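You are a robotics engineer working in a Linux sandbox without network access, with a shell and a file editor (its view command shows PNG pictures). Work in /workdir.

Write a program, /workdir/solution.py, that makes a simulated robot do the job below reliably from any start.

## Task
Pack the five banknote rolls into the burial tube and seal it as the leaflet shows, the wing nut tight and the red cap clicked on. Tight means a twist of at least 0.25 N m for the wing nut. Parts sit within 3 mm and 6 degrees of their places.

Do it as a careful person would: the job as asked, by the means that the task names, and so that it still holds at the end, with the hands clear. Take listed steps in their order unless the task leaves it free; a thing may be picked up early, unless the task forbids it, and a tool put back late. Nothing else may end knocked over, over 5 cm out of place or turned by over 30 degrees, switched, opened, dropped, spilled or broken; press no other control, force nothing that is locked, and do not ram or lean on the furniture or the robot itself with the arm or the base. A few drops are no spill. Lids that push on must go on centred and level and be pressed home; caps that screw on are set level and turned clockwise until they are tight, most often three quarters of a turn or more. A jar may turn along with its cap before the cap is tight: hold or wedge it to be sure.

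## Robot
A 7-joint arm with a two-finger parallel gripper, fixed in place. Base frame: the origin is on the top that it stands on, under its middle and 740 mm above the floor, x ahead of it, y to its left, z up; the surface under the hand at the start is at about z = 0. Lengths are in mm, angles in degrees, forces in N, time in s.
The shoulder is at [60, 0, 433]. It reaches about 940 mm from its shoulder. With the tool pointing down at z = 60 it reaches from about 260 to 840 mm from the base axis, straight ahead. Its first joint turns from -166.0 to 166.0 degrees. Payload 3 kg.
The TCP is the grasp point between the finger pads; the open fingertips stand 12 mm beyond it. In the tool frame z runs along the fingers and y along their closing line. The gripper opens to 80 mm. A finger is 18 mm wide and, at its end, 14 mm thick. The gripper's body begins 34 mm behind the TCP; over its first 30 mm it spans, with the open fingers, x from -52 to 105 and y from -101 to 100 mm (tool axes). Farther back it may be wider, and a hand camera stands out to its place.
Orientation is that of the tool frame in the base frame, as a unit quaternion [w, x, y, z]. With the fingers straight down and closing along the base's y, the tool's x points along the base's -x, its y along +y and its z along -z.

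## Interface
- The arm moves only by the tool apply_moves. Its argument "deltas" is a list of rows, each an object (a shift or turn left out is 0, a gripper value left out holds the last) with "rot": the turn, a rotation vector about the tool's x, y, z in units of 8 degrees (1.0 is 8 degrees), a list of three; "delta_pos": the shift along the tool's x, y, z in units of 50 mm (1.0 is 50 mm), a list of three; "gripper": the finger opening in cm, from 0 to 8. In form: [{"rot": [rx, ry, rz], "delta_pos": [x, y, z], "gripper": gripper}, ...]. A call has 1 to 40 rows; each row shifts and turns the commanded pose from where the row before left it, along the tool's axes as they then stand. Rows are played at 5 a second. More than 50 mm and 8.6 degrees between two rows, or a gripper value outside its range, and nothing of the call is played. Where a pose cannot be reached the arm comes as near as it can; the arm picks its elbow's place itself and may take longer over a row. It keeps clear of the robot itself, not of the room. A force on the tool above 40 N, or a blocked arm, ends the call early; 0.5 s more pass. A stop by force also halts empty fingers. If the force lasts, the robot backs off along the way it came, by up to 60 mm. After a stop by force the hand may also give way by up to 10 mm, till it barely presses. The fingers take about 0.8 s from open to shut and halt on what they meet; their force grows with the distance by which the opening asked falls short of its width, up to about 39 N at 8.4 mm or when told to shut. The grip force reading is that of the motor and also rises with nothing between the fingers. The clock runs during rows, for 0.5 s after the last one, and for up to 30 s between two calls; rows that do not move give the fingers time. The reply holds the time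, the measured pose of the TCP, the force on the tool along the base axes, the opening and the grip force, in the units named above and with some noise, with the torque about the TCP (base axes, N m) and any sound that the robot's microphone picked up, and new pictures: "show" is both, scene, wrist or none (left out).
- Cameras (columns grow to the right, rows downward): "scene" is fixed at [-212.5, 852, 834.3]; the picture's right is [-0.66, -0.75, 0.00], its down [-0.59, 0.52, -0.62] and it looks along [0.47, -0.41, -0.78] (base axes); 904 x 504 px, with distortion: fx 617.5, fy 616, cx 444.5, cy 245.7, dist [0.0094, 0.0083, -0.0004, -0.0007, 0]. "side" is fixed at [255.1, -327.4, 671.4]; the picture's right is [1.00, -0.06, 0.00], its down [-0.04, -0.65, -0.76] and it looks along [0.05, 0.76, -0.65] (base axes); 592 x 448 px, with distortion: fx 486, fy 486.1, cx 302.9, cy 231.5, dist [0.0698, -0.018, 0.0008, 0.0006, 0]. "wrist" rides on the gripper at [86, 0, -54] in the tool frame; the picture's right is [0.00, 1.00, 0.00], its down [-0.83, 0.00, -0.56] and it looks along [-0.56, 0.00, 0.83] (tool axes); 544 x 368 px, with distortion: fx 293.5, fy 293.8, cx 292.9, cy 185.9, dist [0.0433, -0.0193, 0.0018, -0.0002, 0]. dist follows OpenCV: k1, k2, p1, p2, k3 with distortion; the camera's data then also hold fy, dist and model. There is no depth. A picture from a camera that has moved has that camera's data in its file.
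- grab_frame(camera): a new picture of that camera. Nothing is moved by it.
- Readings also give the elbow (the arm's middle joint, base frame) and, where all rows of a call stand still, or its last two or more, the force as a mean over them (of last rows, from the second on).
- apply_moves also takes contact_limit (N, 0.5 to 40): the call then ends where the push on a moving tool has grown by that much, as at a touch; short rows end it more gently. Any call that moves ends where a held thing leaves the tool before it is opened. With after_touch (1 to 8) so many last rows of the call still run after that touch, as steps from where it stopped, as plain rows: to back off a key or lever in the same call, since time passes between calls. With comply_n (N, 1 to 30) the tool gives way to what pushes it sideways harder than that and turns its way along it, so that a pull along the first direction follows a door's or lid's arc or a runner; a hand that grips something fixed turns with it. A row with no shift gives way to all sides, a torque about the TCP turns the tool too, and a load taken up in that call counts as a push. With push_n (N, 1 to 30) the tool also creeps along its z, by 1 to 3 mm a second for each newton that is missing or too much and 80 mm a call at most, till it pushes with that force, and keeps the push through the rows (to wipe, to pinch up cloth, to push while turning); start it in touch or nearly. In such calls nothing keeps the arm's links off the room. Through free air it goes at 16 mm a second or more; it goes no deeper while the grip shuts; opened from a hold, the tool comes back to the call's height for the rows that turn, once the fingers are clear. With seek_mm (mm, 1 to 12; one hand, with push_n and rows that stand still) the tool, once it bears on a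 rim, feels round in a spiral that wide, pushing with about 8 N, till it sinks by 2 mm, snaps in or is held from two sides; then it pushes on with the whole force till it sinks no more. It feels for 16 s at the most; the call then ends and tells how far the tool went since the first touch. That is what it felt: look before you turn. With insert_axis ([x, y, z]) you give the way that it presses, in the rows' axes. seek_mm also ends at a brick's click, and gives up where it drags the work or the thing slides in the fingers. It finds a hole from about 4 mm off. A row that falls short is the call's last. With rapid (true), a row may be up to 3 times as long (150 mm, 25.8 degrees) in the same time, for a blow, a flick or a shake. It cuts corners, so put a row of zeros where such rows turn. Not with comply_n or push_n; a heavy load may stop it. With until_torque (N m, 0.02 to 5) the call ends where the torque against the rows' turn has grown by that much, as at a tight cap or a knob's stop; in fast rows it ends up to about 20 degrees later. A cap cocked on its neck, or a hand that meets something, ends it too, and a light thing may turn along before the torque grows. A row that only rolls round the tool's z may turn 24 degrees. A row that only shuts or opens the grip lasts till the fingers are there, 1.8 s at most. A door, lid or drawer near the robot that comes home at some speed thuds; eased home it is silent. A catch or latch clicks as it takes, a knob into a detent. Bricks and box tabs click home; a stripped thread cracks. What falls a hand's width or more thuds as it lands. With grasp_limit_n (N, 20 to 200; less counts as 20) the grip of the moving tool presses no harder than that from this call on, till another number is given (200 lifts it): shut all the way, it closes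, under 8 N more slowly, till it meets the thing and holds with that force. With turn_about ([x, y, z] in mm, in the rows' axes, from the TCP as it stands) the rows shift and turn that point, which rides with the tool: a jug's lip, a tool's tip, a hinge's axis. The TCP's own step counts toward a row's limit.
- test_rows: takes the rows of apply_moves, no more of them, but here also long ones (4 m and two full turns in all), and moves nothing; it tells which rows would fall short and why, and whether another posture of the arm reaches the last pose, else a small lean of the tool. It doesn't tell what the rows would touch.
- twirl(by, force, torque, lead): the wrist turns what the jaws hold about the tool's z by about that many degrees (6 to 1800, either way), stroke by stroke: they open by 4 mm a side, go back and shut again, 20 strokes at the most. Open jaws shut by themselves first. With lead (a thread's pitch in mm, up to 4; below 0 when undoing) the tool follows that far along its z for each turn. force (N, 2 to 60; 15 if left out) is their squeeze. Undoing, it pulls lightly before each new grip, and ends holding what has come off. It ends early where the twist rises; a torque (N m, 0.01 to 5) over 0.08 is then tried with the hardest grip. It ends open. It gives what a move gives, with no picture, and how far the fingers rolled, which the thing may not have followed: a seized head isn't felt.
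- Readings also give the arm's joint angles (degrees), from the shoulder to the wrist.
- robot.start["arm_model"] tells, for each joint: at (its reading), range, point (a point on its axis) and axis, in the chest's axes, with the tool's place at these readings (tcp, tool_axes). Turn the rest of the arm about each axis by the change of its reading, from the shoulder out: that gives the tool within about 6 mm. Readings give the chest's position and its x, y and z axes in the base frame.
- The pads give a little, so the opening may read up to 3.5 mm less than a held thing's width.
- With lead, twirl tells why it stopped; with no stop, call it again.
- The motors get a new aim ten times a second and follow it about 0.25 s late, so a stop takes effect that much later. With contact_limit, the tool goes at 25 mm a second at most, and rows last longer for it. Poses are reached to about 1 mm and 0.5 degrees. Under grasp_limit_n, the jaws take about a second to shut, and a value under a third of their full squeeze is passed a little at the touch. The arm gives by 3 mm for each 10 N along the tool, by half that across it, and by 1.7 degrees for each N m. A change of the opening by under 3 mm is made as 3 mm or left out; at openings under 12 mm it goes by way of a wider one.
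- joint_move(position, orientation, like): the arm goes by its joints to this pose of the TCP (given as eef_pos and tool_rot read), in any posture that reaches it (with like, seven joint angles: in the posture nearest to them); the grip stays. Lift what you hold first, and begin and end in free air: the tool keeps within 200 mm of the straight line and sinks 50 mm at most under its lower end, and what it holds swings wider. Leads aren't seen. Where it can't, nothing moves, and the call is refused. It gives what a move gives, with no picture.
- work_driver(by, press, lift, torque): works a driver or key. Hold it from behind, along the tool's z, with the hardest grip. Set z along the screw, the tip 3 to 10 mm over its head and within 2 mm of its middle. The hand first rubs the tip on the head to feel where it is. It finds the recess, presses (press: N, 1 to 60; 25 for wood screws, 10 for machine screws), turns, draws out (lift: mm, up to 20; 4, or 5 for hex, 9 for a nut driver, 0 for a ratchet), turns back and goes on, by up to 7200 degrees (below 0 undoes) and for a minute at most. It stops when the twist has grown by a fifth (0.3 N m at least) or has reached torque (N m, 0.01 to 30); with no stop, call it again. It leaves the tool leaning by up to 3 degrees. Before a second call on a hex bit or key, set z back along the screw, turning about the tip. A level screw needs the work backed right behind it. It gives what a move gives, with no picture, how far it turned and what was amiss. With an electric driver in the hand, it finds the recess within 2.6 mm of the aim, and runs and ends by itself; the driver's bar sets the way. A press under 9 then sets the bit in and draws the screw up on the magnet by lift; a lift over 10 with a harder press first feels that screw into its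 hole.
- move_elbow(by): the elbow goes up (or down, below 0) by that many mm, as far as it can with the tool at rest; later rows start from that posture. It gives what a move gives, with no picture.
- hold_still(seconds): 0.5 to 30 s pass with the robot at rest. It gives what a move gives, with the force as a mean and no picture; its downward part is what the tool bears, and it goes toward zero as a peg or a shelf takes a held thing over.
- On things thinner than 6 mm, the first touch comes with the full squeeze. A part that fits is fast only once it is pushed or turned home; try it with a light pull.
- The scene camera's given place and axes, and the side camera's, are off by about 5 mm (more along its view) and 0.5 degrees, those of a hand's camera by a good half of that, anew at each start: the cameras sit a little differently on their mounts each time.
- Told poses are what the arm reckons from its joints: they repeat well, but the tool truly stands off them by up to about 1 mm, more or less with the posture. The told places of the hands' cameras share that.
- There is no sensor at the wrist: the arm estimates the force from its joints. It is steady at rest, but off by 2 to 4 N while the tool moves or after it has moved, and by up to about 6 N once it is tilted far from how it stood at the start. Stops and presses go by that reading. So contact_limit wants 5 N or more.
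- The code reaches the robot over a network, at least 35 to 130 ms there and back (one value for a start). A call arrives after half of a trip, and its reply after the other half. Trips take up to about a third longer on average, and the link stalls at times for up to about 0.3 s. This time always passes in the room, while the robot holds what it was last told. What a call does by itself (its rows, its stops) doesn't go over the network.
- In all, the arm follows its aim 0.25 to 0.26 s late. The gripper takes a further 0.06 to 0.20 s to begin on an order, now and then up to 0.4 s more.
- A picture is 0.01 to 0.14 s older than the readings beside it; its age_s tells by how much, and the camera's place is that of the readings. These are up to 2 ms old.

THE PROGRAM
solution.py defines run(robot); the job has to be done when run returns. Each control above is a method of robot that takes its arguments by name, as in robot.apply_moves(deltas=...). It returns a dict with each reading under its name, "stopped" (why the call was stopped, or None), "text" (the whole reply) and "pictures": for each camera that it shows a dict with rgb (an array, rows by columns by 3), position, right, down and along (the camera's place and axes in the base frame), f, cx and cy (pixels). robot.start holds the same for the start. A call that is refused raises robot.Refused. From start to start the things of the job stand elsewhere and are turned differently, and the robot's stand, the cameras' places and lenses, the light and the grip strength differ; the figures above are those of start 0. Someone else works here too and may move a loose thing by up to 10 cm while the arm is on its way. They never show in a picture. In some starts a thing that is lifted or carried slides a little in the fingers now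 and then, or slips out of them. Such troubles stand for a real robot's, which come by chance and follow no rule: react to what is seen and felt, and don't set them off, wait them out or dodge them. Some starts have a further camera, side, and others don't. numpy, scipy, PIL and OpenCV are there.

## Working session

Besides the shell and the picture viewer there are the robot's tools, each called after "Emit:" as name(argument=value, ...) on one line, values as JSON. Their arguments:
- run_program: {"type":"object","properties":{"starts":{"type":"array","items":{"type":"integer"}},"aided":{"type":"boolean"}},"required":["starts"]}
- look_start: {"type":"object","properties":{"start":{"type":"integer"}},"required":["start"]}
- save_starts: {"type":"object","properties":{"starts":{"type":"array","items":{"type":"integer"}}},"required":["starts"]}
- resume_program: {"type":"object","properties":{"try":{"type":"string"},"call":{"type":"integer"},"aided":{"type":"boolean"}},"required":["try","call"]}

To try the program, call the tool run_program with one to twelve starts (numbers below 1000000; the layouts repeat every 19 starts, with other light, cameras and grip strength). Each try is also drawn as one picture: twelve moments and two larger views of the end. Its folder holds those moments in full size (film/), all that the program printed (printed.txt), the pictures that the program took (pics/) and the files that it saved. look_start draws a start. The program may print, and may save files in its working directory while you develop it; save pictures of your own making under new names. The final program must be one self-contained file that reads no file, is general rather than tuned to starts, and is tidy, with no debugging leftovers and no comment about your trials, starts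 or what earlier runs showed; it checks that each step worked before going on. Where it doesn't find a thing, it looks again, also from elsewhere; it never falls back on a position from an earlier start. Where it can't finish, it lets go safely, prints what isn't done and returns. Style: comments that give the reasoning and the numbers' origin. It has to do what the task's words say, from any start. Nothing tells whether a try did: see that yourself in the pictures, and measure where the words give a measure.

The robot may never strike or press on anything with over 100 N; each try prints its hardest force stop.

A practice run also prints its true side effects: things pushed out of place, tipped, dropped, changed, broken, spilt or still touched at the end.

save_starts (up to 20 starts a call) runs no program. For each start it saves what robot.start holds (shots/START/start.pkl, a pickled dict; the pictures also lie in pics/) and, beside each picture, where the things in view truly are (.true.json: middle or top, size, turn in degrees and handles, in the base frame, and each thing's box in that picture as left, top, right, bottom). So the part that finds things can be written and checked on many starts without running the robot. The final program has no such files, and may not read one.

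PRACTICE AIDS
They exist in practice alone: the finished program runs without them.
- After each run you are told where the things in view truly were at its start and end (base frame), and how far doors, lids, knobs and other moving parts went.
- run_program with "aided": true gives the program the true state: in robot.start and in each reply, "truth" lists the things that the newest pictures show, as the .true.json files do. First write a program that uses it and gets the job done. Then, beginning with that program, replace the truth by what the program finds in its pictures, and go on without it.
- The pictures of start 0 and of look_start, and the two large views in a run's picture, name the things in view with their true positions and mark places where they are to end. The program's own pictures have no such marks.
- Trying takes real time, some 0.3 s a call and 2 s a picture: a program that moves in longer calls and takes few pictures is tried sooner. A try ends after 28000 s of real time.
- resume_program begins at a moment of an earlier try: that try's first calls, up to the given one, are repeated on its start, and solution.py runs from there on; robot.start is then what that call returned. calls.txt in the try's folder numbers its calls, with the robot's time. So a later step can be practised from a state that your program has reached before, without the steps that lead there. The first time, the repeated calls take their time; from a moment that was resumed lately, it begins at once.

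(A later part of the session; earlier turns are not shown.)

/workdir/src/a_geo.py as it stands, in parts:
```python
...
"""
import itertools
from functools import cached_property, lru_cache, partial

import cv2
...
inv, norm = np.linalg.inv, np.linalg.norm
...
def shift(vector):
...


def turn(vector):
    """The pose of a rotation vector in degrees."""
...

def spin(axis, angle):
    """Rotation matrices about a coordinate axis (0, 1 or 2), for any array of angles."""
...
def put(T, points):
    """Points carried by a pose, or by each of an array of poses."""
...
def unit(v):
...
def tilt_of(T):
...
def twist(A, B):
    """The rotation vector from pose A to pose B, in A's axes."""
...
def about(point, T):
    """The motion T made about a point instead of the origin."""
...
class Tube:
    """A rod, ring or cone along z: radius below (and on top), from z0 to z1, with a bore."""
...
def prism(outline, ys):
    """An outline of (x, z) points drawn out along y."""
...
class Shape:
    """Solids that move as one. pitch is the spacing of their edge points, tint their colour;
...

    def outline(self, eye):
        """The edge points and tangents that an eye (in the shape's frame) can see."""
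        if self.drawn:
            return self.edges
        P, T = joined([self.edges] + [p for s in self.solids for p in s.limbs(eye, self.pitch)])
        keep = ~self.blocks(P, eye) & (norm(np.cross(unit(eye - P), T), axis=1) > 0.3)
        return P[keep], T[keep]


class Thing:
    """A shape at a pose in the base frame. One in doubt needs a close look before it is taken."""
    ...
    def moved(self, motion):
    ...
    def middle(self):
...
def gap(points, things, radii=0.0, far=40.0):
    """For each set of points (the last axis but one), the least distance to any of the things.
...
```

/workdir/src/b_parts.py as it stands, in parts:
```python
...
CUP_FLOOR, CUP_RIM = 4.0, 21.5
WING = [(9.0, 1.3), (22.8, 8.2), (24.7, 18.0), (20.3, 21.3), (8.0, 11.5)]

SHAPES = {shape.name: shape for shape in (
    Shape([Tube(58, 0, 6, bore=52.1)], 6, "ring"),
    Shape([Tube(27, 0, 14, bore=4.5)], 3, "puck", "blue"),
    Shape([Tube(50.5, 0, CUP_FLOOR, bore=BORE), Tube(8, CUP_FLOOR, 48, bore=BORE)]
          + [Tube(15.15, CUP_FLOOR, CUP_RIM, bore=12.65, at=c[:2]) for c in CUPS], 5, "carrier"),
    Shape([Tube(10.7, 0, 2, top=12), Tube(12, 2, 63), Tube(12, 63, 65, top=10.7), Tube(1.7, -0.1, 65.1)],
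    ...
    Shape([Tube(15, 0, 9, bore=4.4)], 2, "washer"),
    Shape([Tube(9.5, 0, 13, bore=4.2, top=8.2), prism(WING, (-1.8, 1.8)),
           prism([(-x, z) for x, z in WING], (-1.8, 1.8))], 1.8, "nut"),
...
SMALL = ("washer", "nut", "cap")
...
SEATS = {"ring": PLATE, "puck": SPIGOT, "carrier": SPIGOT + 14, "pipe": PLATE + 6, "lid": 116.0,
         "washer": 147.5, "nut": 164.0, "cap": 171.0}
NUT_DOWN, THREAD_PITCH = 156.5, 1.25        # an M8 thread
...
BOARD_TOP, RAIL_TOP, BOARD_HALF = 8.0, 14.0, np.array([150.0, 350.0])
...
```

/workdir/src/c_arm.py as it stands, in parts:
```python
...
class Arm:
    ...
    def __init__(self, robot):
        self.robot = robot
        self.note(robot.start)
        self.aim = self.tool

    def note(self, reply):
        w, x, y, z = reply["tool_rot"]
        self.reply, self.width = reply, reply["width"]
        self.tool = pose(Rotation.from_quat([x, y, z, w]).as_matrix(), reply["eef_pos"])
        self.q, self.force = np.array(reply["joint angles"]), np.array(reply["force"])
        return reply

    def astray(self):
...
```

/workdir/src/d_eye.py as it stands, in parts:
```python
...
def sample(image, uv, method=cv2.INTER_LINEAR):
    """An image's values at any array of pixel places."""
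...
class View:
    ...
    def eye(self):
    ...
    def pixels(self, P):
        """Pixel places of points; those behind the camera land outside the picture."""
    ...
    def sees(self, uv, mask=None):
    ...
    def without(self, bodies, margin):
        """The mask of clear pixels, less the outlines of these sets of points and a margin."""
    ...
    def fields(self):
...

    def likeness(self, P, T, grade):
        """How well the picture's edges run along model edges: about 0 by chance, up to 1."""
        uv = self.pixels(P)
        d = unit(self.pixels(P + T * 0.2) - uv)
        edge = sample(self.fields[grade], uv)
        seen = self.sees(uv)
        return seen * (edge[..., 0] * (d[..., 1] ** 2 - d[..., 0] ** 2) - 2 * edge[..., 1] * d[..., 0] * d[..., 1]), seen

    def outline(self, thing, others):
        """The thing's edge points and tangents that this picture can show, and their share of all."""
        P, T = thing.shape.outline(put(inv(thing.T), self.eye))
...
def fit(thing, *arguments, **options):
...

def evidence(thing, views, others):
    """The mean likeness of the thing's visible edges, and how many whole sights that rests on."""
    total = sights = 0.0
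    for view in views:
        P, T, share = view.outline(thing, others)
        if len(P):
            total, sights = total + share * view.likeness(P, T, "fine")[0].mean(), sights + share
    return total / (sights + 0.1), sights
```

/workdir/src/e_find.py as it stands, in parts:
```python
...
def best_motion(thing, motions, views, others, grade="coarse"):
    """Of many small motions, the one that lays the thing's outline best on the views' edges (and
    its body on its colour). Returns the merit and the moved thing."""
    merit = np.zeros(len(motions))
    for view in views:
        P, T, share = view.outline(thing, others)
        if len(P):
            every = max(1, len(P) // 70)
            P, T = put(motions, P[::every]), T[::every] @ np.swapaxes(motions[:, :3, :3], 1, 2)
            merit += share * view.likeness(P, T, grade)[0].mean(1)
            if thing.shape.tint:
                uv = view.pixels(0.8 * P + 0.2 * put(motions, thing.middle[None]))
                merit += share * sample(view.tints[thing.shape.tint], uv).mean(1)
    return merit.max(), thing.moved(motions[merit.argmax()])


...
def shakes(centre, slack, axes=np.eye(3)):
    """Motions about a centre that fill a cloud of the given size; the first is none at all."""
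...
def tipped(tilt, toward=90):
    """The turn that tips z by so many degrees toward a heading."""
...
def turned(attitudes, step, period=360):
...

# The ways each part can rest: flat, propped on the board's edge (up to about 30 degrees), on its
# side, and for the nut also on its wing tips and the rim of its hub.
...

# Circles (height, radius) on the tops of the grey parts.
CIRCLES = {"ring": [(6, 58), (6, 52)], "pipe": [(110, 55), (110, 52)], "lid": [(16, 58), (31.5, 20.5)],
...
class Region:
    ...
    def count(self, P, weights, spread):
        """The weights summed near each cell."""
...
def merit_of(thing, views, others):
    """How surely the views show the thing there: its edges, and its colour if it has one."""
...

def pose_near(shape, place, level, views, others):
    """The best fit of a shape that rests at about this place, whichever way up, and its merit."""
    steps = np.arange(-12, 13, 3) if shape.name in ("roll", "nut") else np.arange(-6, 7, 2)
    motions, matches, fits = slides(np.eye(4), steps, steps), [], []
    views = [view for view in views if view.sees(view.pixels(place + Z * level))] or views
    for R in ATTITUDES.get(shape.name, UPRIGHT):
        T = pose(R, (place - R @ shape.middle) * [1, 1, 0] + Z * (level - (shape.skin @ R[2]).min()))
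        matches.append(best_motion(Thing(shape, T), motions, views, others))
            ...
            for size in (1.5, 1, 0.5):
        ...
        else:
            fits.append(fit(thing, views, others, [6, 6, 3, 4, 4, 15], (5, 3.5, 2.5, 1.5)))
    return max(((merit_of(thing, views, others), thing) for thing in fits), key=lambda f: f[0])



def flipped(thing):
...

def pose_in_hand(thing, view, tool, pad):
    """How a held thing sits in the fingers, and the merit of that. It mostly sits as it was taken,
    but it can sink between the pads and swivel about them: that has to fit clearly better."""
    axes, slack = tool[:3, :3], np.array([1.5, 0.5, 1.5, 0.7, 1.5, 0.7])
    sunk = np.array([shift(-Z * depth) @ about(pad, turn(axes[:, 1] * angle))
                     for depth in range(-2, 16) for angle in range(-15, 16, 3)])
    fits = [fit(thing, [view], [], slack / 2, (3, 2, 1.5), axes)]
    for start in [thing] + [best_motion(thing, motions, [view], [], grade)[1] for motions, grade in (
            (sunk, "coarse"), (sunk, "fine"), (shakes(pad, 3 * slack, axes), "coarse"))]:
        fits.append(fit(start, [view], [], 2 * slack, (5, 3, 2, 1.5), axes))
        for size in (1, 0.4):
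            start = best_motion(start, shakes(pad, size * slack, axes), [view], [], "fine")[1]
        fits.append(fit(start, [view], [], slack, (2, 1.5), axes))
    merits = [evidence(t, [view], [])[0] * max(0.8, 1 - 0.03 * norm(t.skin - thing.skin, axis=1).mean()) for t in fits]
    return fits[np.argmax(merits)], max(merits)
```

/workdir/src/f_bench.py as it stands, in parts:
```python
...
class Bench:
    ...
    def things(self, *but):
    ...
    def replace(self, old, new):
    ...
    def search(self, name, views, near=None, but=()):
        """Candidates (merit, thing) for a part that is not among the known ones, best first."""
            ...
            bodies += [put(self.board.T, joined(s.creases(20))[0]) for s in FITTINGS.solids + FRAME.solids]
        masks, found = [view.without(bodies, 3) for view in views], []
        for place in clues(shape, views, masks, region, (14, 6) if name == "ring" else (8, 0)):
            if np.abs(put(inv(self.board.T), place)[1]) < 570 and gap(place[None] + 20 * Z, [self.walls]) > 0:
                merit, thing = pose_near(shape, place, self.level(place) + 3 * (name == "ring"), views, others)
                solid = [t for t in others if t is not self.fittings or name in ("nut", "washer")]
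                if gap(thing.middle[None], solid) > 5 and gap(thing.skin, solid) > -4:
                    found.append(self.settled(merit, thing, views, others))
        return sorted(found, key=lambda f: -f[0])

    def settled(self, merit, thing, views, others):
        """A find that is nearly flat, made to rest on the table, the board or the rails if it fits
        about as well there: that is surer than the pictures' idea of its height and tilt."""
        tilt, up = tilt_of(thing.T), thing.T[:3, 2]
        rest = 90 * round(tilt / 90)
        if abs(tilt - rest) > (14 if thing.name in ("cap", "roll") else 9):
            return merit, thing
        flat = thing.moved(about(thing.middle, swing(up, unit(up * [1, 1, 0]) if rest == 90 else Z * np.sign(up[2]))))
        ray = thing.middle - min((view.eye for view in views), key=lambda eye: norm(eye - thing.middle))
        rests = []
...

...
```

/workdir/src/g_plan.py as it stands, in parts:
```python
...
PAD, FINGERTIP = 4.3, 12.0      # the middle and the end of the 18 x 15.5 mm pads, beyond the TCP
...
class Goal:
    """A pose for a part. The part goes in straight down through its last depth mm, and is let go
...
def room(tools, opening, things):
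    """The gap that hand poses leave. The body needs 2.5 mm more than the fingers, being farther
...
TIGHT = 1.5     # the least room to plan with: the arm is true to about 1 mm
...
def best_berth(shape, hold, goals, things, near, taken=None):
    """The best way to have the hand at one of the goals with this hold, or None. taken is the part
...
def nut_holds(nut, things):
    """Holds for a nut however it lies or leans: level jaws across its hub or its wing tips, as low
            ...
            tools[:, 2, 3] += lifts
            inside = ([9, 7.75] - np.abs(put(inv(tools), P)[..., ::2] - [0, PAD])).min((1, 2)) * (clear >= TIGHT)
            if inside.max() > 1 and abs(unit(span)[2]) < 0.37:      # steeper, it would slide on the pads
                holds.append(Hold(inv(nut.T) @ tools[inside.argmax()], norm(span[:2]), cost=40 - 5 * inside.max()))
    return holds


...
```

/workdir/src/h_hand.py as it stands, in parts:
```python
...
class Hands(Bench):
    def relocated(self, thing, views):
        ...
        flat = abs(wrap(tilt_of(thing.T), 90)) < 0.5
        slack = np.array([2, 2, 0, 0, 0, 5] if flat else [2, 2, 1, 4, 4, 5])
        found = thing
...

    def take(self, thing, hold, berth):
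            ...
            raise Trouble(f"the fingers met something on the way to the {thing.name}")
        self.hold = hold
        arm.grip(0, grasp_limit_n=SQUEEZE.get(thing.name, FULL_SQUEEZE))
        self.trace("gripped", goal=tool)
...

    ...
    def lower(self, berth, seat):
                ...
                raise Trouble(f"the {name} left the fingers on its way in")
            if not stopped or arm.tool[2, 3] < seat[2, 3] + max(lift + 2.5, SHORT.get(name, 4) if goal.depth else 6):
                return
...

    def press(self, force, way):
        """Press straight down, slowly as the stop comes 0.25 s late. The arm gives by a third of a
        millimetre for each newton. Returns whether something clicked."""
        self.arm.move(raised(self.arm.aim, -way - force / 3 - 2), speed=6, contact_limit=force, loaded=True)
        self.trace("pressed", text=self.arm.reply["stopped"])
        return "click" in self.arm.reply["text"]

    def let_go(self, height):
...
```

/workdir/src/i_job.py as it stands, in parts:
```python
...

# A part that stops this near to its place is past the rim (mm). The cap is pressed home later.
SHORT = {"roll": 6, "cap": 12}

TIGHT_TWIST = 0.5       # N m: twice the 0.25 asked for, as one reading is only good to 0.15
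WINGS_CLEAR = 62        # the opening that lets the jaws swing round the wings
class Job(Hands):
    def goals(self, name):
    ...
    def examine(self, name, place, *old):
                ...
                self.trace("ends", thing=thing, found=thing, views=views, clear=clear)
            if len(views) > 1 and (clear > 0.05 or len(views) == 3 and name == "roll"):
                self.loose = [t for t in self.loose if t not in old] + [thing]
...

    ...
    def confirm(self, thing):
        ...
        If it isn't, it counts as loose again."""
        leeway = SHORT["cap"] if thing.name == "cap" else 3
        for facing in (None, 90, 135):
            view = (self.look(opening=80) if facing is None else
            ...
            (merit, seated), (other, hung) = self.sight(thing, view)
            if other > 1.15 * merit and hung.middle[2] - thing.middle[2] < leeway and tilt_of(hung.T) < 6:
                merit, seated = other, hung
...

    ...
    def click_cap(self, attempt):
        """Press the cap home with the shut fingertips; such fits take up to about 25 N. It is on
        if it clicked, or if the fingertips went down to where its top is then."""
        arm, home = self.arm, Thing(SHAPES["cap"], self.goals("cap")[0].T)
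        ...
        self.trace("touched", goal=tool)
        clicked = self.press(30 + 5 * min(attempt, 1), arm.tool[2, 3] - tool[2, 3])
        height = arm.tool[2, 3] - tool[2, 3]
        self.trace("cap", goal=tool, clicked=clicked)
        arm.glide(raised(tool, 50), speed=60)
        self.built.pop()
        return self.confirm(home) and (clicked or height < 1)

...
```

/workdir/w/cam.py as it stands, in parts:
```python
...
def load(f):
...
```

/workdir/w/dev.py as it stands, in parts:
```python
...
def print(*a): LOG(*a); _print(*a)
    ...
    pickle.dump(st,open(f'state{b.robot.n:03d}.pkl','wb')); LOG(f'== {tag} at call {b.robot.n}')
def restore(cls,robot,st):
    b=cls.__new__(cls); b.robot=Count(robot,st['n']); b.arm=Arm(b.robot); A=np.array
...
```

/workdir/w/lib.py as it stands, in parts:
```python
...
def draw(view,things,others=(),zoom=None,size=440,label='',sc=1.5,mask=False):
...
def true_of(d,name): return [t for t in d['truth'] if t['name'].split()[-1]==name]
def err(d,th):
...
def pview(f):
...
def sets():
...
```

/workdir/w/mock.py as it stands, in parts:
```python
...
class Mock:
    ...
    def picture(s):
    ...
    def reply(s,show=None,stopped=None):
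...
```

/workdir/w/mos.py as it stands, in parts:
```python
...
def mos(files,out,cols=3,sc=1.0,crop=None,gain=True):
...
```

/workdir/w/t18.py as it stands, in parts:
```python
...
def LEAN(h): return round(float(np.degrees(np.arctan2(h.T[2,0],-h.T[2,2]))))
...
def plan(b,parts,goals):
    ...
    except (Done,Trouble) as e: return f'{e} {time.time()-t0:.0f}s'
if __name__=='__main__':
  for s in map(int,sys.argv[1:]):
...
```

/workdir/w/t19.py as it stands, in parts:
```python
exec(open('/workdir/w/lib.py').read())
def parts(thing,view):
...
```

```bash
cd /workdir && cat > w/ed.py <<'E'
def sub(f,a,b):
    f=[x for x in __import__('glob').glob('/workdir/src/*.py') if x.split('/')[-1].startswith(f)][0]
    s=open(f).read(); assert s.count(a)==1,(f,a,s.count(a)); open(f,'w').write(s.replace(a,b))
def cut(f,a,z,b):
    "replace from a up to (not including) z"
    f=[x for x in __import__('glob').glob('/workdir/src/*.py') if x.split('/')[-1].startswith(f)][0]
    s=open(f).read(); assert s.count(a)==1,(f,a,s.count(a)); i=s.index(a); k=s.index(z,i+len(a)) if z else len(s); open(f,'w').write(s[:i]+b+s[k:])
E
python3 - <<'E'
exec(open('/workdir/w/ed.py').read())
cut('d','    def likeness(','    def outline(','''    def likeness(self, P, T, grade):
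        """How well the picture's edges run along model edges (about 0 by chance, up to 1), and
        the directions of these in the picture."""
        uv = self.pixels(P)
        d = unit(self.pixels(P + T * 0.2) - uv)
        edge = sample(self.fields[grade], uv)
        agreement = edge[..., 0] * (d[..., 1] ** 2 - d[..., 0] ** 2) - 2 * edge[..., 1] * d[..., 0] * d[..., 1]
        return self.sees(uv) * agreement, d

''')
cut('d','def evidence(',None,'''def evidence(thing, views, others):
    """The likeness of the thing's visible edges, and how many whole sights that rests on. It is the
    geometric mean of the best and the worst direction, so a straight line alone counts for nothing."""
    total = sights = 0.0
    for view in views:
        P, T, share = view.outline(thing, others)
        if len(P):
            likeness, d = view.likeness(P, T, "fine")
            worst, best = np.sort(np.linalg.eigvals(np.linalg.solve(d.T @ d + np.eye(2) / 2, d.T * likeness @ d)).real)
            total, sights = total + share * np.sqrt(max(worst, 0) * best), sights + share
    return total / (sights + 0.1), sights
''')
cut('e','# The ways each part can rest','# Circles','''# The ways each part can rest on a flat top: standing or on its side, and the nut also on its wing
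# tips and the rim of its hub.
UPRIGHT, LYING = [np.eye(3)], {"roll": 90, "cap": 90, "nut": 126}
ATTITUDES = {"carrier": turned(UPRIGHT, 8, 72), "roll": UPRIGHT + turned([tipped(90)], 10, 180),
             "cap": UPRIGHT + turned([tipped(90)], 15),
             "nut": turned(UPRIGHT, 10, 180) + turned([tipped(90), tipped(LYING["nut"])], 12)}

''')
sub('e','''def pose_near(shape, place, level, views, others):
    """The best fit of a shape that rests at about this place, whichever way up, and its merit."""''',
'''def poses_near(shape, place, restings, views, others):
    """The best fits, with their merits, of a shape that rests at about this place in one of the
    given ways (attitude, level)."""''')
sub('e','''view.pixels(place + Z * level))] or views
    for R in ATTITUDES.get(shape.name, UPRIGHT):''','''view.pixels(place + Z * restings[0][1]))] or views
    for R, level in restings:''')
sub('e','''    return max(((merit_of(thing, views, others), thing) for thing in fits), key=lambda f: f[0])


''','''    return [(merit_of(thing, views, others), thing) for thing in fits]

''')
cut('e','def pose_in_hand(',None,'''def pose_in_hand(thing, view, tool, pad):
    """How a held thing sits in the fingers, and the merit of that. It mostly sits as it was taken,
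    but it can sink between the pads and swivel about them: that has to fit clearly better."""
    axes, slack = tool[:3, :3], np.array([1.5, 0.5, 1.5, 0.7, 1.5, 0.7])
    sunk = np.array([shift(-Z * depth) @ about(pad, turn(axes[:, 1] * angle))
                     for depth in range(-2, 16) for angle in range(-15, 16, 3)])
    starts = [thing] + [best_motion(thing, motions, [view], [], grade)[1] for motions, grade in (
        (sunk, "coarse"), (sunk, "fine"), (shakes(pad, 3 * slack, axes), "coarse"))]
    if thing.name in SMALL:
        slid = np.array([shift(axes @ [x, 0, z]) for x in range(-7, 8) for z in range(-7, 8)])
        swivelled = [best_motion(thing.moved(about(pad, turn(axes[:, 1] * angle))), slid, [view], [])
                     for angle in range(-45, 46, 5)]
        starts += [start for _, start in sorted(swivelled, key=lambda s: -s[0])[:4]]
    fits = [fit(thing, [view], [], slack / 2, (3, 2, 1.5), axes)]
    for start in starts:
        fits.append(fit(start, [view], [], 2 * slack, (5, 3, 2, 1.5), axes))
        for size in (1, 0.4):
            start = best_motion(start, shakes(pad, size * slack, axes), [view], [], "fine")[1]
        fits.append(fit(start, [view], [], slack, (2, 1.5), axes))
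    merits = [evidence(t, [view], [])[0] * max(0.8, 1 - 0.03 * norm(t.skin - thing.skin, axis=1).mean()) for t in fits]
    return fits[np.argmax(merits)], max(merits)
''')
sub('f','''                merit, thing = pose_near(shape, place, self.level(place) + 3 * (name == "ring"), views, others)
                solid = [t for t in others if t is not self.fittings or name in ("nut", "washer")]
                if gap(thing.middle[None], solid) > 5 and gap(thing.skin, solid) > -4:
                    found.append(self.settled(merit, thing, views, others))
        return sorted(found, key=lambda f: -f[0])
''','''                fits = [self.settled(merit, thing, views, others)
                        for merit, thing in poses_near(shape, place, self.restings(name, place), views, others)
                        if gap(thing.middle[None], solid) > 5 and gap(thing.skin, solid) > -4]
                found += sorted(fits, key=lambda f: -f[0])[:1]
        return sorted(found, key=lambda f: -f[0])

    def restings(self, name, place):
        """The ways (attitude, level) in which a part can rest about here. At the board's edge it
        may be on either side, and washer and nut may be propped on it by 15 to 35 degrees."""
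        local = put(inv(self.board.T), place)[:2]
        beyond, flat = np.abs(local) - BOARD_HALF, ATTITUDES.get(name, UPRIGHT)
        levels = [BOARD_TOP] * bool(beyond.max() < 14) + [0.0] * bool(beyond.max() > -14)
        ways = [(R, level + 3 * (name == "ring")) for level in levels for R in flat]
        if name in ("washer", "nut") and -14 < beyond.max() < 25:
            for outward in self.heading + np.array([90 - 90 * np.sign(local[0]), 90 * np.sign(local[1])])[beyond > -14]:
                ways += [(tipped(tilt, outward) @ R, 0.0) for tilt in (18, 30) for R in flat if R[2, 2] > 0.99]
        return ways
''')
sub('f','''        masks, found = [view.without(bodies, 3) for view in views], []
''','''        masks, found = [view.without(bodies, 3) for view in views], []
        solid = [t for t in others if t is not self.fittings or name in ("nut", "washer")]
''')
sub('f','''        about as well there: that is surer than the pictures' idea of its height and tilt."""
        tilt, up = tilt_of(thing.T), thing.T[:3, 2]
        rest = 90 * round(tilt / 90)
        if abs(tilt - rest) > (14 if thing.name in ("cap", "roll") else 9):
            return merit, thing
''','''        about as well there: that is surer than the pictures' idea of its height and tilt. One that
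        is tilted counts for less unless it touches what would hold it so."""
        tilt, up = tilt_of(thing.T), thing.T[:3, 2]
        rest = 90 * round(tilt / 90)
        if abs(tilt - rest) > (14 if thing.name in ("cap", "roll") else 9):
            props = [[self.table, self.board]] if tilt > 100 else [[self.table], [self.board]]
            afloat = max(abs(gap(thing.skin, prop)) for prop in props)
            return merit * np.clip(1.15 - 0.1 * afloat, 0.7, 1), thing
''')
sub('h','''[2, 2, 1, 4, 4, 5])''','''[2, 2, 1, 2, 2, 4])''')
sub('i','''            if len(views) > 1 and (clear > 0.05 or len(views) == 3 and name == "roll"):''',
'''            needed = 3 if name in ("washer", "nut") and tilt_of(thing.T) > 1 else 2
            if len(views) >= needed and (clear > 0.05 or len(views) == 3 and name == "roll"):''')
sub('b','''"washer": 147.5, "nut": 164.0, "cap": 171.0}''','''"washer": 147.5, "nut": 164.0, "cap": 177.4}''')
E
cat > w/t20.py <<'E'
exec(open('/workdir/w/lib.py').read())
src=open('/workdir/w/dev.py').read(); exec(src[src.index('def restore'):]); Count=lambda r,n: r
def st(run,s,n):
    class R: start=tr.start(s%19)
    return restore(Job,R,pickle.load(open(f'/workdir/runs/{run:03d}_start{s}/state{n:03d}.pkl','rb')))
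def pv(run,s,n,w=''): return pview(glob.glob(f'/workdir/runs/{run:03d}_start{s}/p{n:03d}_{w}*.pkl')[0])
if __name__=='__main__':
  for s,n,ks in((12,239,(241,243)),(9,242,(244,247)),(4,264,(267,269)),(4,264,(273,275))):
    b=st(16,s,n); old=[t for t in b.loose if t.name=='nut']; V=[pv(16,s,k) for k in ks]; t0=time.time()
    print(s,[(round(m,2),t.middle.round(1),round(tilt_of(t.T))) for m,t in b.search('nut',V,old[0].middle,old)[:3]],round(time.time()-t0,1))
  ims=[]
  for s,k in((12,253),(12,255),(9,258),(4,286)):
    v=pv(16,s,k,'inhand'); t=Thing(SHAPES['nut'],v.d['thing']); T=v.d['tool']; t0=time.time(); f,m=pose_in_hand(t,v,T,put(T,Z*PAD)); print(s,k,m,twist(t.T,f.T),f.middle-t.middle,time.time()-t0); ims.append(draw(v,[f],zoom=f,size=360))
  mos(ims,'w/m.png',4,gain=False)
  for s,d,V,k,b in sets():
    for n in('nut','washer'):
        W=[v for v in V if n in str(v.tag)]; T=true_of(d,n)[0]; t0=time.time()
        for U in (W[:2],W[:3]) if W else ():
            r=b.search(n,U,np.array(T['centre'])); print(s,n,len(U),[round(m,2) for m,t in r[:3]],err(d,r[0][1]) if r else None,round(time.time()-t0,1))
E
export OMP_NUM_THREADS=1 OPENBLAS_NUM_THREADS=1; python3 w/t20.py
```

```text
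12 [(np.float64(0.4), array([ 393. , -349.1,   18.7]), 0), (np.float64(0.11), array([ 455.8, -341.1,    7.4]), 122)] 2.2
9 [(np.float64(0.38), array([ 365.5, -327.9,   18.7]), 0), (np.float64(0.14), array([ 455.1, -338.8,   11.3]), 126), (np.float64(0.13), array([ 473.4, -297.9,    6. ]), 130)] 3.3
4 [(np.float64(0.38), array([ 494.5, -329.7,    9.5]), 90), (np.float64(0.15), array([ 460.3, -335.8,    6.1]), 93)] 2.1
4 [(np.float64(0.41), array([ 494.3, -330.1,    9.5]), 90), (np.float64(0.15), array([ 461.6, -331.8,   17.5]), 90)] 2.1
12 253 0.33441821064776583 [  2.13 -28.22  -2.31] [-0.4   0.61  4.04] 0.2653963565826416
12 255 0.33196005402992423 [  4.39 -24.13   0.28] [-4.49  0.95  4.91] 0.28232836723327637
9 258 0.44351635649083815 [-1.13 -0.08  0.31] [-0.91  0.54  1.1 ] 0.3054940700531006
4 286 0.4233271084529623 [ 0.54 -0.08  1.52] [ 0.13 -0.24  0.2 ] 0.3206675052642822
1 nut 2 [np.float64(0.45), np.float64(0.14), np.float64(0.14)] d[ 0.3  0.6 -0.3] tilt 0/0 yaw 91,125/91 4.0
1 nut 2 [np.float64(0.45), np.float64(0.14), np.float64(0.14)] d[ 0.3  0.6 -0.3] tilt 0/0 yaw 91,125/91 7.9
1 washer 2 [np.float64(0.66), np.float64(0.24), np.float64(0.2)] d[ 0.1  0.4 -0.5] tilt 0/0 yaw -4,-121/126 0.5
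1 washer 2 [np.float64(0.66), np.float64(0.24), np.float64(0.2)] d[ 0.1  0.4 -0.5] tilt 0/0 yaw -4,-121/126 0.9
3 nut 2 [np.float64(0.39), np.float64(0.13), np.float64(0.11)] d[0.6 0.8 0.5] tilt 125/126 yaw -168,-77/13 3.8
3 nut 2 [np.float64(0.39), np.float64(0.13), np.float64(0.11)] d[0.6 0.8 0.5] tilt 125/126 yaw -168,-77/13 7.1
3 washer 2 [np.float64(0.52), np.float64(0.2), np.float64(0.14)] d[ 0.5  0.4 -0.5] tilt 0/0 yaw 1,-52/-118 0.8
3 washer 2 [np.float64(0.52), np.float64(0.2), np.float64(0.14)] d[ 0.5  0.4 -0.5] tilt 0/0 yaw 1,-52/-118 1.5
4 nut 2 [np.float64(0.45), np.float64(0.15), np.float64(0.11)] d[-1.1  0.4  0.5] tilt 90/90 yaw -96,-6/85 3.6
4 nut 2 [np.float64(0.45), np.float64(0.15), np.float64(0.11)] d[-1.1  0.4  0.5] tilt 90/90 yaw -96,-6/85 7.2
4 washer 2 [np.float64(0.64), np.float64(0.14), np.float64(0.14)] d[ 0.5  0.5 -0.5] tilt 0/0 yaw 1,-31/-113 0.6
4 washer 2 [np.float64(0.64), np.float64(0.14), np.float64(0.14)] d[ 0.5  0.5 -0.5] tilt 0/0 yaw 1,-31/-113 1.0
6 nut 2 [np.float64(0.42), np.float64(0.21), np.float64(0.17)] d[ 0.3 -0.1 -0.3] tilt 0/0 yaw 178,94/178 4.0
6 nut 2 [np.float64(0.42), np.float64(0.21), np.float64(0.17)] d[ 0.3 -0.1 -0.3] tilt 0/0 yaw 178,94/178 7.9
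6 washer 2 [np.float64(0.64), np.float64(0.17), np.float64(0.08)] d[0.2 0.3 0.2] tilt 26/27 yaw 3,-86/112 0.7
6 washer 2 [np.float64(0.64), np.float64(0.17), np.float64(0.08)] d[0.2 0.3 0.2] tilt 26/27 yaw 3,-86/112 1.4
16 nut 2 [np.float64(0.47), np.float64(0.17), np.float64(0.17)] d[ 0.5  0.1 -0.3] tilt 0/0 yaw 16,-165/15 3.2
16 nut 2 [np.float64(0.47), np.float64(0.17), np.float64(0.17)] d[ 0.5  0.1 -0.3] tilt 0/0 yaw 16,-165/15 6.2
16 washer 2 [np.float64(0.65), np.float64(0.17), np.float64(0.16)] d[ 0.3 -0.4 -0.4] tilt 18/19 yaw -4,-91/156 0.7
16 washer 2 [np.float64(0.65), np.float64(0.17), np.float64(0.16)] d[ 0.3 -0.4 -0.4] tilt 18/19 yaw -4,-91/156 1.3
17 nut 2 [np.float64(0.43), np.float64(0.14)] d[-0.  -0.7 -0.3] tilt 0/0 yaw 140,57/140 1.5
17 nut 2 [np.float64(0.43), np.float64(0.14)] d[-0.  -0.7 -0.3] tilt 0/0 yaw 140,57/140 2.9
17 washer 2 [np.float64(0.66), np.float64(0.21), np.float64(0.13)] d[ 0.8 -0.7  0.1] tilt 28/29 yaw 4,-91/13 0.9
17 washer 2 [np.float64(0.66), np.float64(0.21), np.float64(0.13)] d[ 0.8 -0.7  0.1] tilt 28/29 yaw 4,-91/13 1.7
7 nut 2 [np.float64(0.32), np.float64(0.32), np.float64(0.17)] d[1.1 0.2 2.6] tilt 7/31 yaw 70,-78/-110 3.7
7 nut 2 [np.float64(0.32), np.float64(0.32), np.float64(0.17)] d[1.1 0.2 2.6] tilt 7/31 yaw 70,-78/-110 7.2
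7 washer 2 [np.float64(0.65), np.float64(0.23), np.float64(0.16)] d[0.4 0.5 0.3] tilt 28/30 yaw -1,-84/30 0.7
7 washer 2 [np.float64(0.65), np.float64(0.23), np.float64(0.16)] d[0.4 0.5 0.3] tilt 28/30 yaw -1,-84/30 1.3
```

View /workdir/w/m.png

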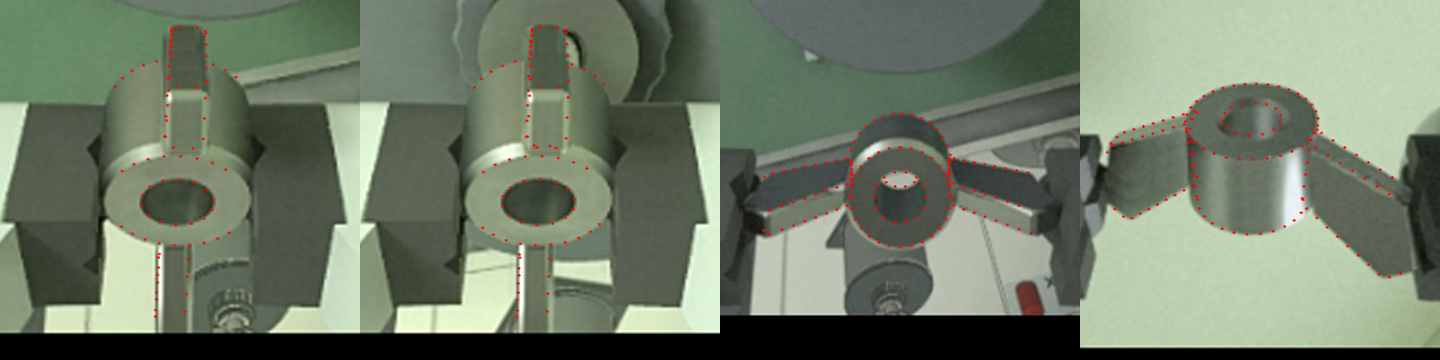

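```bash
cd /workdir && cat > w/t21.py <<'E'
exec(open('/workdir/w/t20.py').read().split("if __name__")[0])
C=[]
for s,k in((12,253),(12,255),(9,258),(9,260),(4,286),(4,288)):
    v=pv(16,s,k,'inhand'); t=Thing(SHAPES['nut'],v.d['thing']); T=v.d['tool']; f,m=pose_in_hand(t,v,T,put(T,Z*PAD)); C.append((v,f.T))
for s,k in((9,252),(9,250),(4,279),(4,277)):
    v=pv(16,s,k,'reloc'); C.append((v,v.d['found']))
def mk(p):
    r0,r1,r2,h1,h2,bore,th=p[:7]; W=np.array(p[7:]).reshape(-1,2)
    return Shape([Tube(r0,0,h1,bore=bore,top=r1),Tube(r1,h1,h2,bore=bore,top=r2),prism(W,(-th,th)),prism(W*[-1,1],(-th,th))],1.0,'nut')
def score(p,refit=False):
    sh=mk(p); o=[]
    for i,(v,T) in enumerate(C):
        t=fit(Thing(sh,T),[v],[],[.5,.5,.5,1,1,1],(2,1.5)); o.append(evidence(t,[v],[])[0])
        if refit: C[i]=(v,t.T)
    return np.mean(o)
p=np.r_[9.5,8.9,8.1,12,13,4.2,1.8,np.ravel(WING)]
print(np.mean([evidence(Thing(SHAPES['nut'],T),[v],[])[0] for v,T in C]))
best=score(p,True); print(best)
for step in(.4,.2,.2):
    for i in range(len(p)):
        for d in(step,-step):
            while True:
                q=p.copy(); q[i]+=d
                if q[4]-q[3]<.3: break
                s=score(q)
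                if s>best+.001: p,best=q,s
                else: break
    best=score(p,True); print(best,p,flush=True)
mos([draw(v,[Thing(mk(p),T)],zoom=Thing(mk(p),T),size=450) for v,T in C[::2]+C[7:8]],'w/m.png',3,gain=False)
E
export OMP_NUM_THREADS=1 OPENBLAS_NUM_THREADS=1; python3 w/t21.py
```

```text
0.4021581336568925
0.4081116911182737
0.45545017204996646 [ 9.1  9.3  8.1 12.  13.   4.2  1.8  8.2  1.3 22.4  8.2 24.7 18.  20.3 21.3  8.  11.5]
0.4632795499467578 [ 9.3  9.3  8.1 12.  13.   4.2  1.8  8.2  1.3 22.4  8.2 24.7 18.  20.1 21.3  8.  11.5]
0.4643430995763252 [ 9.3  9.3  8.1 12.  13.   4.2  1.8  8.2  1.3 22.4  8.2 24.7 18.  20.1 21.3  8.2 11.5]
```

View /workdir/w/m.png

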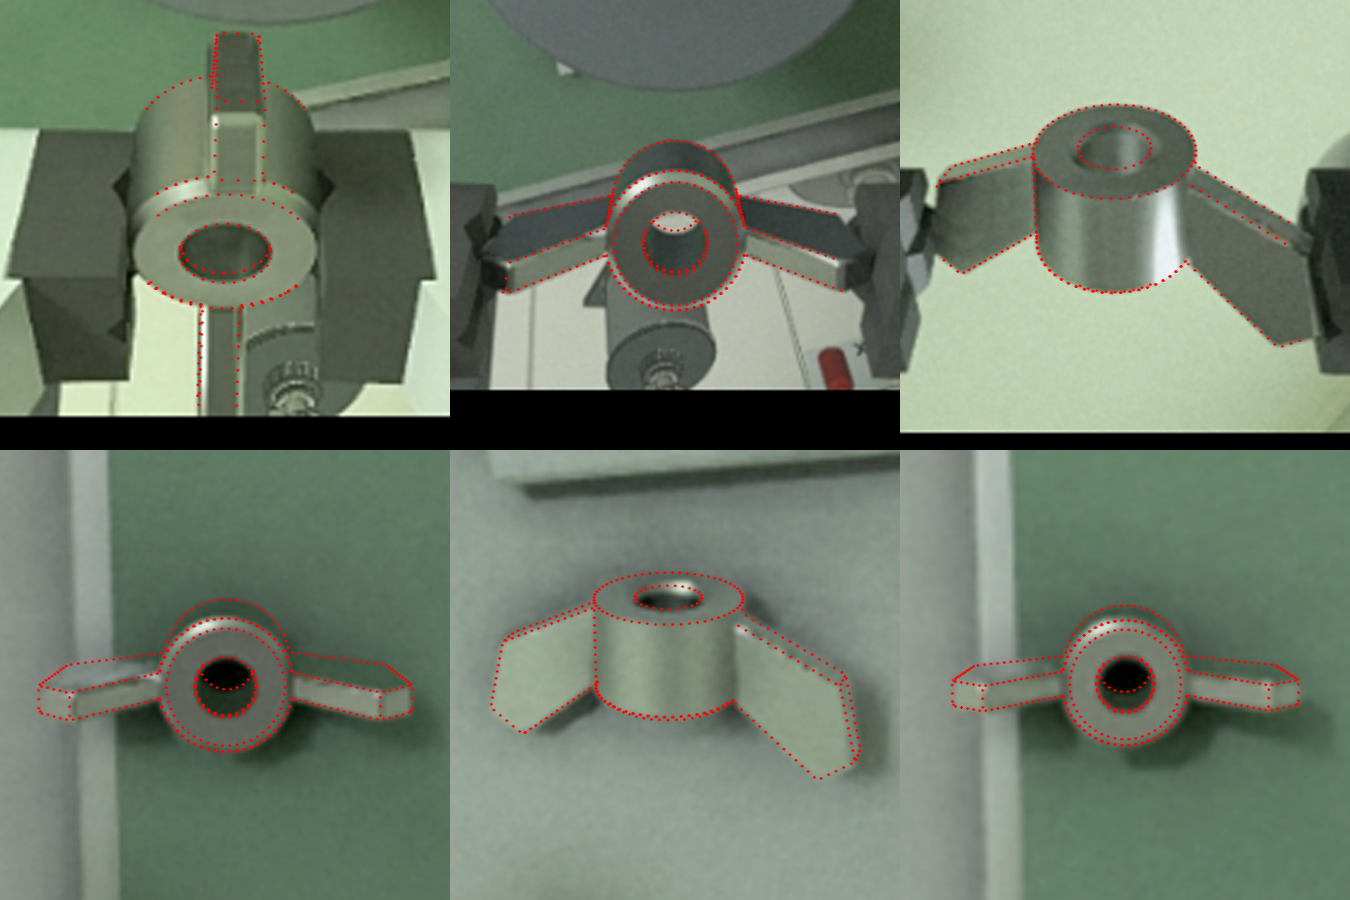

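```bash
cd /workdir && python3 - <<'E'
exec(open('/workdir/w/ed.py').read())
sub('b','WING = [(9.0, 1.3), (22.8, 8.2), (24.7, 18.0), (20.3, 21.3), (8.0, 11.5)]','WING = [(8.2, 1.3), (22.4, 8.2), (24.7, 18.0), (20.1, 21.3), (8.2, 11.5)]')
sub('b','''    Shape([Tube(9.5, 0, 13, bore=4.2, top=8.2), prism(WING, (-1.8, 1.8)),''','''    Shape([Tube(9.3, 0, 12, bore=4.2), Tube(9.3, 12, 13, bore=4.2, top=8.1), prism(WING, (-1.8, 1.8)),''')
sub('f','''for R in flat if R[2, 2] > 0.99]
''','''for R in flat if R[2, 2] > 0.99]
            if name == "nut":       # on the rim of its hub and the corner of one wing
                ways += [(R, 0.0) for R in turned([tipped(32, 0)], 12)]
''')
sub('c','''        self.robot = robot
        self.note(robot.start)''','''        self.robot, self.clicked = robot, False
        self.note(robot.start)''')
sub('c','''np.array(reply["force"])
        return reply''','''np.array(reply["force"])
        self.clicked |= bool(re.search("heard: .*(snap|click)", reply.get("text", "")))
        return reply''')
sub('a','import itertools\n','import itertools\nimport re\n')
sub('h','''millimetre for each newton. Returns whether something clicked."""''','''millimetre for each newton."""''')
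sub('h','''        return "click" in self.arm.reply["text"]
''','')
sub('h','''        self.hold = hold
''','''        self.hold, arm.clicked = hold, False
''')
sub('i','''# A part that stops this near to its place is past the rim (mm). The cap is pressed home later.
SHORT = {"roll": 6, "cap": 12}

''','')
sub('h','''max(lift + 2.5, SHORT.get(name, 4) if goal.depth else 6):''','''max(lift + 2.5, 4 if goal.peek else 6):''')
sub('i','''        leeway = SHORT["cap"] if thing.name == "cap" else 3
''','')
sub('i','''thing.middle[2] < leeway and''','''thing.middle[2] < 3.5 and''')
sub('i','''It is on
        if it clicked, or if the fingertips went down to where its top is then."""''','''It is on
        once it has clicked, or if the hardest press still leaves it at the height of its place."""''')
sub('i','''        clicked = self.press(30 + 5 * min(attempt, 1), arm.tool[2, 3] - tool[2, 3])
''','''        self.press(min(30 + 4 * attempt, 38), max(0, arm.tool[2, 3] - tool[2, 3]))
''')
sub('i','clicked=clicked)','clicked=arm.clicked)')
sub('i','(clicked or height < 1)','(arm.clicked or attempt >= 2 and height < 0.8)')
sub('g','cost=40 - 5 * inside.max()','cost=50 - 5 * inside.max()')
E
cat > w/t22.py <<'E'
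exec(open('/workdir/w/t20.py').read().split("if __name__")[0])
exec(open('/workdir/w/t18.py').read().split("if __name__")[0].split('\n',1)[1])
if __name__=='__main__':
  for s,d,V,k,b in sets():
    if s==7:
        W=[v for v in V if 'nut' in str(v.tag)]; r=b.search('nut',W,np.array(true_of(d,'nut')[0]['centre'])); print([(round(m,2),err(d,t)) for m,t in r[:2]])
  b=st(16,4,264)
  for k in(269,275):
    th=Thing(SHAPES['nut'],pv(16,4,k).d['found']); b.loose=[t for t in b.loose if t.name!='nut']+[th]
    print(k,plan(b,[th],b.goals('nut')))
    for h in nut_holds(th,b.things(th)):
        a=best_berth(th.shape,h,[Goal(th.T)],b.things(th),b.arm.q,th); l=best_berth(th.shape,h,b.goals('nut'),b.things(th),b.arm.q); print('   ',LEAN(h),round(h.width),round(h.cost),a and round(a.cost),l and round(l.cost),round(room((th.T@h.T)[None],h.width+14,b.things(th))[0],1),end=';')
    print()
E
export OMP_NUM_THREADS=1 OPENBLAS_NUM_THREADS=1; python3 w/t22.py
```

```text
Traceback (most recent call last):
  File "/workdir/w/t22.py", line 2, in <module>
    exec(open('/workdir/w/t18.py').read().split("if __name__")[0].split('\n',1)[1])
         ~~~~~~~~~~~~~~~~~~~~~~~~~~~~~~~~~~~~~~~~~~~~~~~~~~~~~~~~~~~~~~~~~~~~~~^^^
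IndexError: list index out of range
```

```bash
cd /workdir && sed -i "2s/.*/exec(open('\/workdir\/w\/t18.py').read().split('\\\\n',1)[1].split('if __name__')[0])/" w/t22.py && export OMP_NUM_THREADS=1 OPENBLAS_NUM_THREADS=1; python3 w/t22.py
```

```text
[(np.float64(0.41), 'd[0.6 0.9 1.2] tilt 32/31 yaw -109,-89/-110'), (np.float64(0.41), 'd[0.6 1.  1.3] tilt 31/31 yaw 71,-89/-110')]
269 the hand finds no way to take the nut 11s

275 -75 c45/22 2s
    -116 47 43 45 None 2.6;    -103 47 42 40 None 2.2;    -90 47 42 14 None 5.4;    -75 47 43 45 27 2.6;    -60 47 42 70 22 2.9;    -42 47 43 None 21 2.7;    64 47 43 53 16 2.6;    77 47 42 53 35 2.2;    90 47 42 37 None 5.4;    105 47 43 50 None 2.6;    120 47 42 53 None 2.9;
```

```bash
cd /workdir && cat > w/t23.py <<'E'
exec(open('/workdir/w/t22.py').read().split("\nif __name__")[0])
b=st(16,4,264)
for k in(269,275):
    T=pv(16,4,k).d['found']; print(k,np.degrees(np.arcsin(T[2,0])),T[:3,3],put(T,[(24.5,0,16),(-24.5,0,16)]))
for ks in((267,269),(273,275)):
    old=[t for t in b.loose if t.name=='nut']; m,t=b.search('nut',[pv(16,4,k) for k in ks],old[0].middle,old)[0]; print(m,np.degrees(np.arcsin(t.T[2,0])),tilt_of(t.T),t.middle)
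E
export OMP_NUM_THREADS=1 OPENBLAS_NUM_THREADS=1; python3 w/t23.py
```

```text
269 -16.28345985118558 [ 483.94 -328.51    9.49] [[ 497.27 -353.63    2.62]
 [ 502.41 -306.88   16.36]]
275 -14.57455784764474 [ 483.67 -329.56    9.5 ] [[ 497.37 -354.68    3.33]
 [ 501.83 -307.46   15.66]]
0.11869288985426547 2.3649851720762882 90.00000005730082 [ 482.47 -323.2     9.29]
0.36167904243342114 -10.382510009590002 89.99999994269966 [ 494.95 -328.76    9.3 ]
```

```bash
cd /workdir && python3 - <<'E'
exec(open('/workdir/w/ed.py').read())
sub('e','''             "nut": turned(UPRIGHT, 10, 180) + turned([tipped(90), tipped(LYING["nut"])], 12)}''',
'''             "nut": turned(UPRIGHT, 10, 180) + turned([tipped(LYING["nut"])], 10)
             + turned([tipped(90) @ spin(2, roll) for roll in (-14, 0, 14)], 10)}''')
sub('g','''            if inside.max() > 1 and abs(unit(span)[2]) < 0.37:      # steeper, it would slide on the pads
''','''            if inside.max() > -0.5 and abs(unit(span)[2]) < 0.4:    # steeper, it would slide on the pads
''')
sub('g','''            inside = ([9, 7.75] - np.abs(put(inv(tools), P)[..., ::2] - [0, PAD])).min((1, 2)) * (clear >= TIGHT)
''','''            inside = ([9, 7.75] - np.abs(put(inv(tools), P)[..., ::2] - [0, PAD])).min((1, 2)) - 99 * (clear < TIGHT)
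''')
E
cat > w/t23.py <<'E'
exec(open('/workdir/w/t22.py').read().split("\nif __name__")[0])
C=[]
for s,n,ks,c in((12,239,(241,243),(393,-349,19)),(9,242,(244,247),(366,-327,19)),(4,264,(267,269),(495,-330,9)),(4,264,(273,275),(495,-330,9))):
    b=st(16,s,n); b.loose=[t for t in b.loose if t.name!='nut']; C.append((s,b,[pv(16,s,k) for k in ks],np.array(c,float)))
for s,d,V,k,b in sets():
    W=[v for v in V if 'nut' in str(v.tag)]
    if W and s in(3,4,7,16): C.append((s,b,W,np.array(true_of(d,'nut')[0]['centre'])))
rng=np.random.default_rng(0)
for s,b,V,c in C[int(sys.argv[1])::2]:
    o=f'{s}: '
    for U in(V[:1],V,V,V):
        t0=time.time(); r=b.search('nut',U,c+rng.normal(size=3)*5); m,t=r[0] if r else (0,None)
        o+=f'{m:.2f} e{norm(t.middle-c):.1f} t{tilt_of(t.T):.0f} r{np.degrees(np.arcsin(t.T[2,0])):.0f} {time.time()-t0:.0f}s | ' if t else 'none | '
    print(o,flush=True)
E
export OMP_NUM_THREADS=1 OPENBLAS_NUM_THREADS=1; python3 w/t23.py 0 >/tmp/a.txt & python3 w/t23.py 1 > /tmp/b.txt; wait; cat /tmp/a.txt /tmp/b.txt
```

```text
12: 0.45 e0.5 t0 r-0 2s | 0.47 e0.4 t0 r0 4s | 0.47 e0.4 t0 r-0 4s | 0.47 e0.4 t0 r0 4s | 
4: 0.18 e12.1 t90 r5 2s | 0.40 e0.3 t90 r-15 3s | 0.41 e0.4 t90 r-16 4s | 0.41 e0.4 t90 r-16 3s | 
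3: 0.23 e21.5 t90 r-3 5s | 0.40 e1.3 t126 r5 7s | 0.41 e1.5 t125 r5 8s | 0.40 e1.4 t126 r6 6s | 
16: 0.57 e1.1 t0 r-0 2s | 0.51 e0.8 t0 r0 5s | 0.51 e0.8 t0 r0 4s | 0.51 e0.8 t0 r0 5s | 
9: 0.48 e1.0 t0 r-0 4s | 0.50 e1.2 t0 r0 6s | 0.50 e1.2 t0 r0 6s | 0.50 e1.2 t0 r0 6s | 
4: 0.44 e0.8 t90 r-13 3s | 0.41 e0.9 t90 r-14 3s | 0.42 e0.7 t90 r-16 4s | 0.42 e0.7 t90 r-16 3s | 
4: 0.31 e7.3 t90 r-6 3s | 0.46 e1.0 t90 r-15 6s | 0.45 e1.0 t90 r-17 6s | 0.45 e1.0 t90 r-14 5s | 
7: 0.39 e7.4 t2 r0 5s | 0.41 e1.6 t32 r31 5s | 0.41 e1.5 t32 r30 7s | 0.42 e1.7 t32 r30 6s | 
```

```bash
cd /workdir && python3 - <<'E'
exec(open('/workdir/w/ed.py').read())
cut('d','    def likeness(','    def outline(','''    def likeness(self, P, T, grade):
        """How well the picture's edges run along a model's (about 0 by chance, up to 1): as a plain
        mean, and as the geometric mean of the best and the worst direction, in which one straight
        line alone counts for nothing. P and T may hold many poses of the model."""
        uv = self.pixels(P)
        dx, dy = np.moveaxis(unit(self.pixels(P + T * 0.2) - uv), -1, 0)
        edge = sample(self.fields[grade], uv)
        agreement = self.sees(uv) * (edge[..., 0] * (dy * dy - dx * dx) - 2 * edge[..., 1] * dx * dy)

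        def determinant(w, floor):
            return ((w * dx * dx).sum(-1) + floor) * ((w * dy * dy).sum(-1) + floor) - (w * dx * dy).sum(-1) ** 2

        mean = agreement.mean(-1)
        return mean, (mean > 0) * np.sqrt(np.maximum(determinant(agreement, 0), 0) / determinant(1, 0.5))

''')
cut('d','def evidence(',None,'''def evidence(thing, views, others):
    """The likeness of the thing's visible edges, and how many whole sights that rests on."""
    total = sights = 0.0
    for view in views:
        P, T, share = view.outline(thing, others)
        if len(P):
            total, sights = total + share * view.likeness(P, T, "fine")[1], sights + share
    return total / (sights + 0.1), sights
''')
sub('e','''            merit += share * view.likeness(P, T, grade)[0].mean(1)''','''            merit += share * np.average(view.likeness(P, T, grade), 0, (1, 2))''')
sub('e','''    steps = np.arange(-12, 13, 3) if shape.name in ("roll", "nut") else np.arange(-6, 7, 2)''','''    steps = {"roll": np.arange(-12, 13, 3), "nut": np.arange(-15, 16, 2.5)}.get(shape.name, np.arange(-6, 7, 2))''')
E
export OMP_NUM_THREADS=1 OPENBLAS_NUM_THREADS=1; python3 w/t23.py 0 >/tmp/a.txt & python3 w/t23.py 1 > /tmp/b.txt; wait; cat /tmp/a.txt /tmp/b.txt
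```

```text
12: 0.45 e0.5 t0 r-0 3s | 0.47 e0.4 t0 r0 6s | 0.47 e0.4 t0 r0 6s | 0.47 e0.4 t0 r0 6s | 
4: 0.43 e0.4 t90 r-12 2s | 0.41 e0.3 t90 r-15 4s | 0.41 e0.4 t90 r-16 5s | 0.41 e0.4 t90 r-16 5s | 
3: 0.25 e16.3 t90 r-0 7s | 0.41 e1.4 t126 r5 10s | 0.40 e1.4 t126 r6 10s | 0.40 e1.3 t126 r5 9s | 
16: 0.57 e1.0 t0 r0 4s | 0.51 e0.8 t0 r0 7s | 0.51 e0.8 t0 r0 6s | 0.51 e0.8 t0 r0 7s | 
9: 0.48 e1.0 t0 r-0 5s | 0.50 e1.2 t0 r-0 8s | 0.50 e1.2 t0 r-0 8s | 0.50 e1.2 t0 r-0 7s | 
4: 0.43 e0.7 t90 r-18 4s | 0.42 e0.7 t90 r-16 4s | 0.42 e0.7 t90 r-16 5s | 0.42 e0.7 t90 r-16 4s | 
4: 0.52 e0.9 t90 r-19 5s | 0.46 e1.0 t90 r-15 9s | 0.46 e1.0 t90 r-15 8s | 0.46 e1.0 t90 r-15 8s | 
7: 0.44 e1.4 t32 r31 7s | 0.42 e1.5 t33 r31 7s | 0.41 e1.6 t32 r30 9s | 0.42 e1.7 t32 r30 9s | 
```

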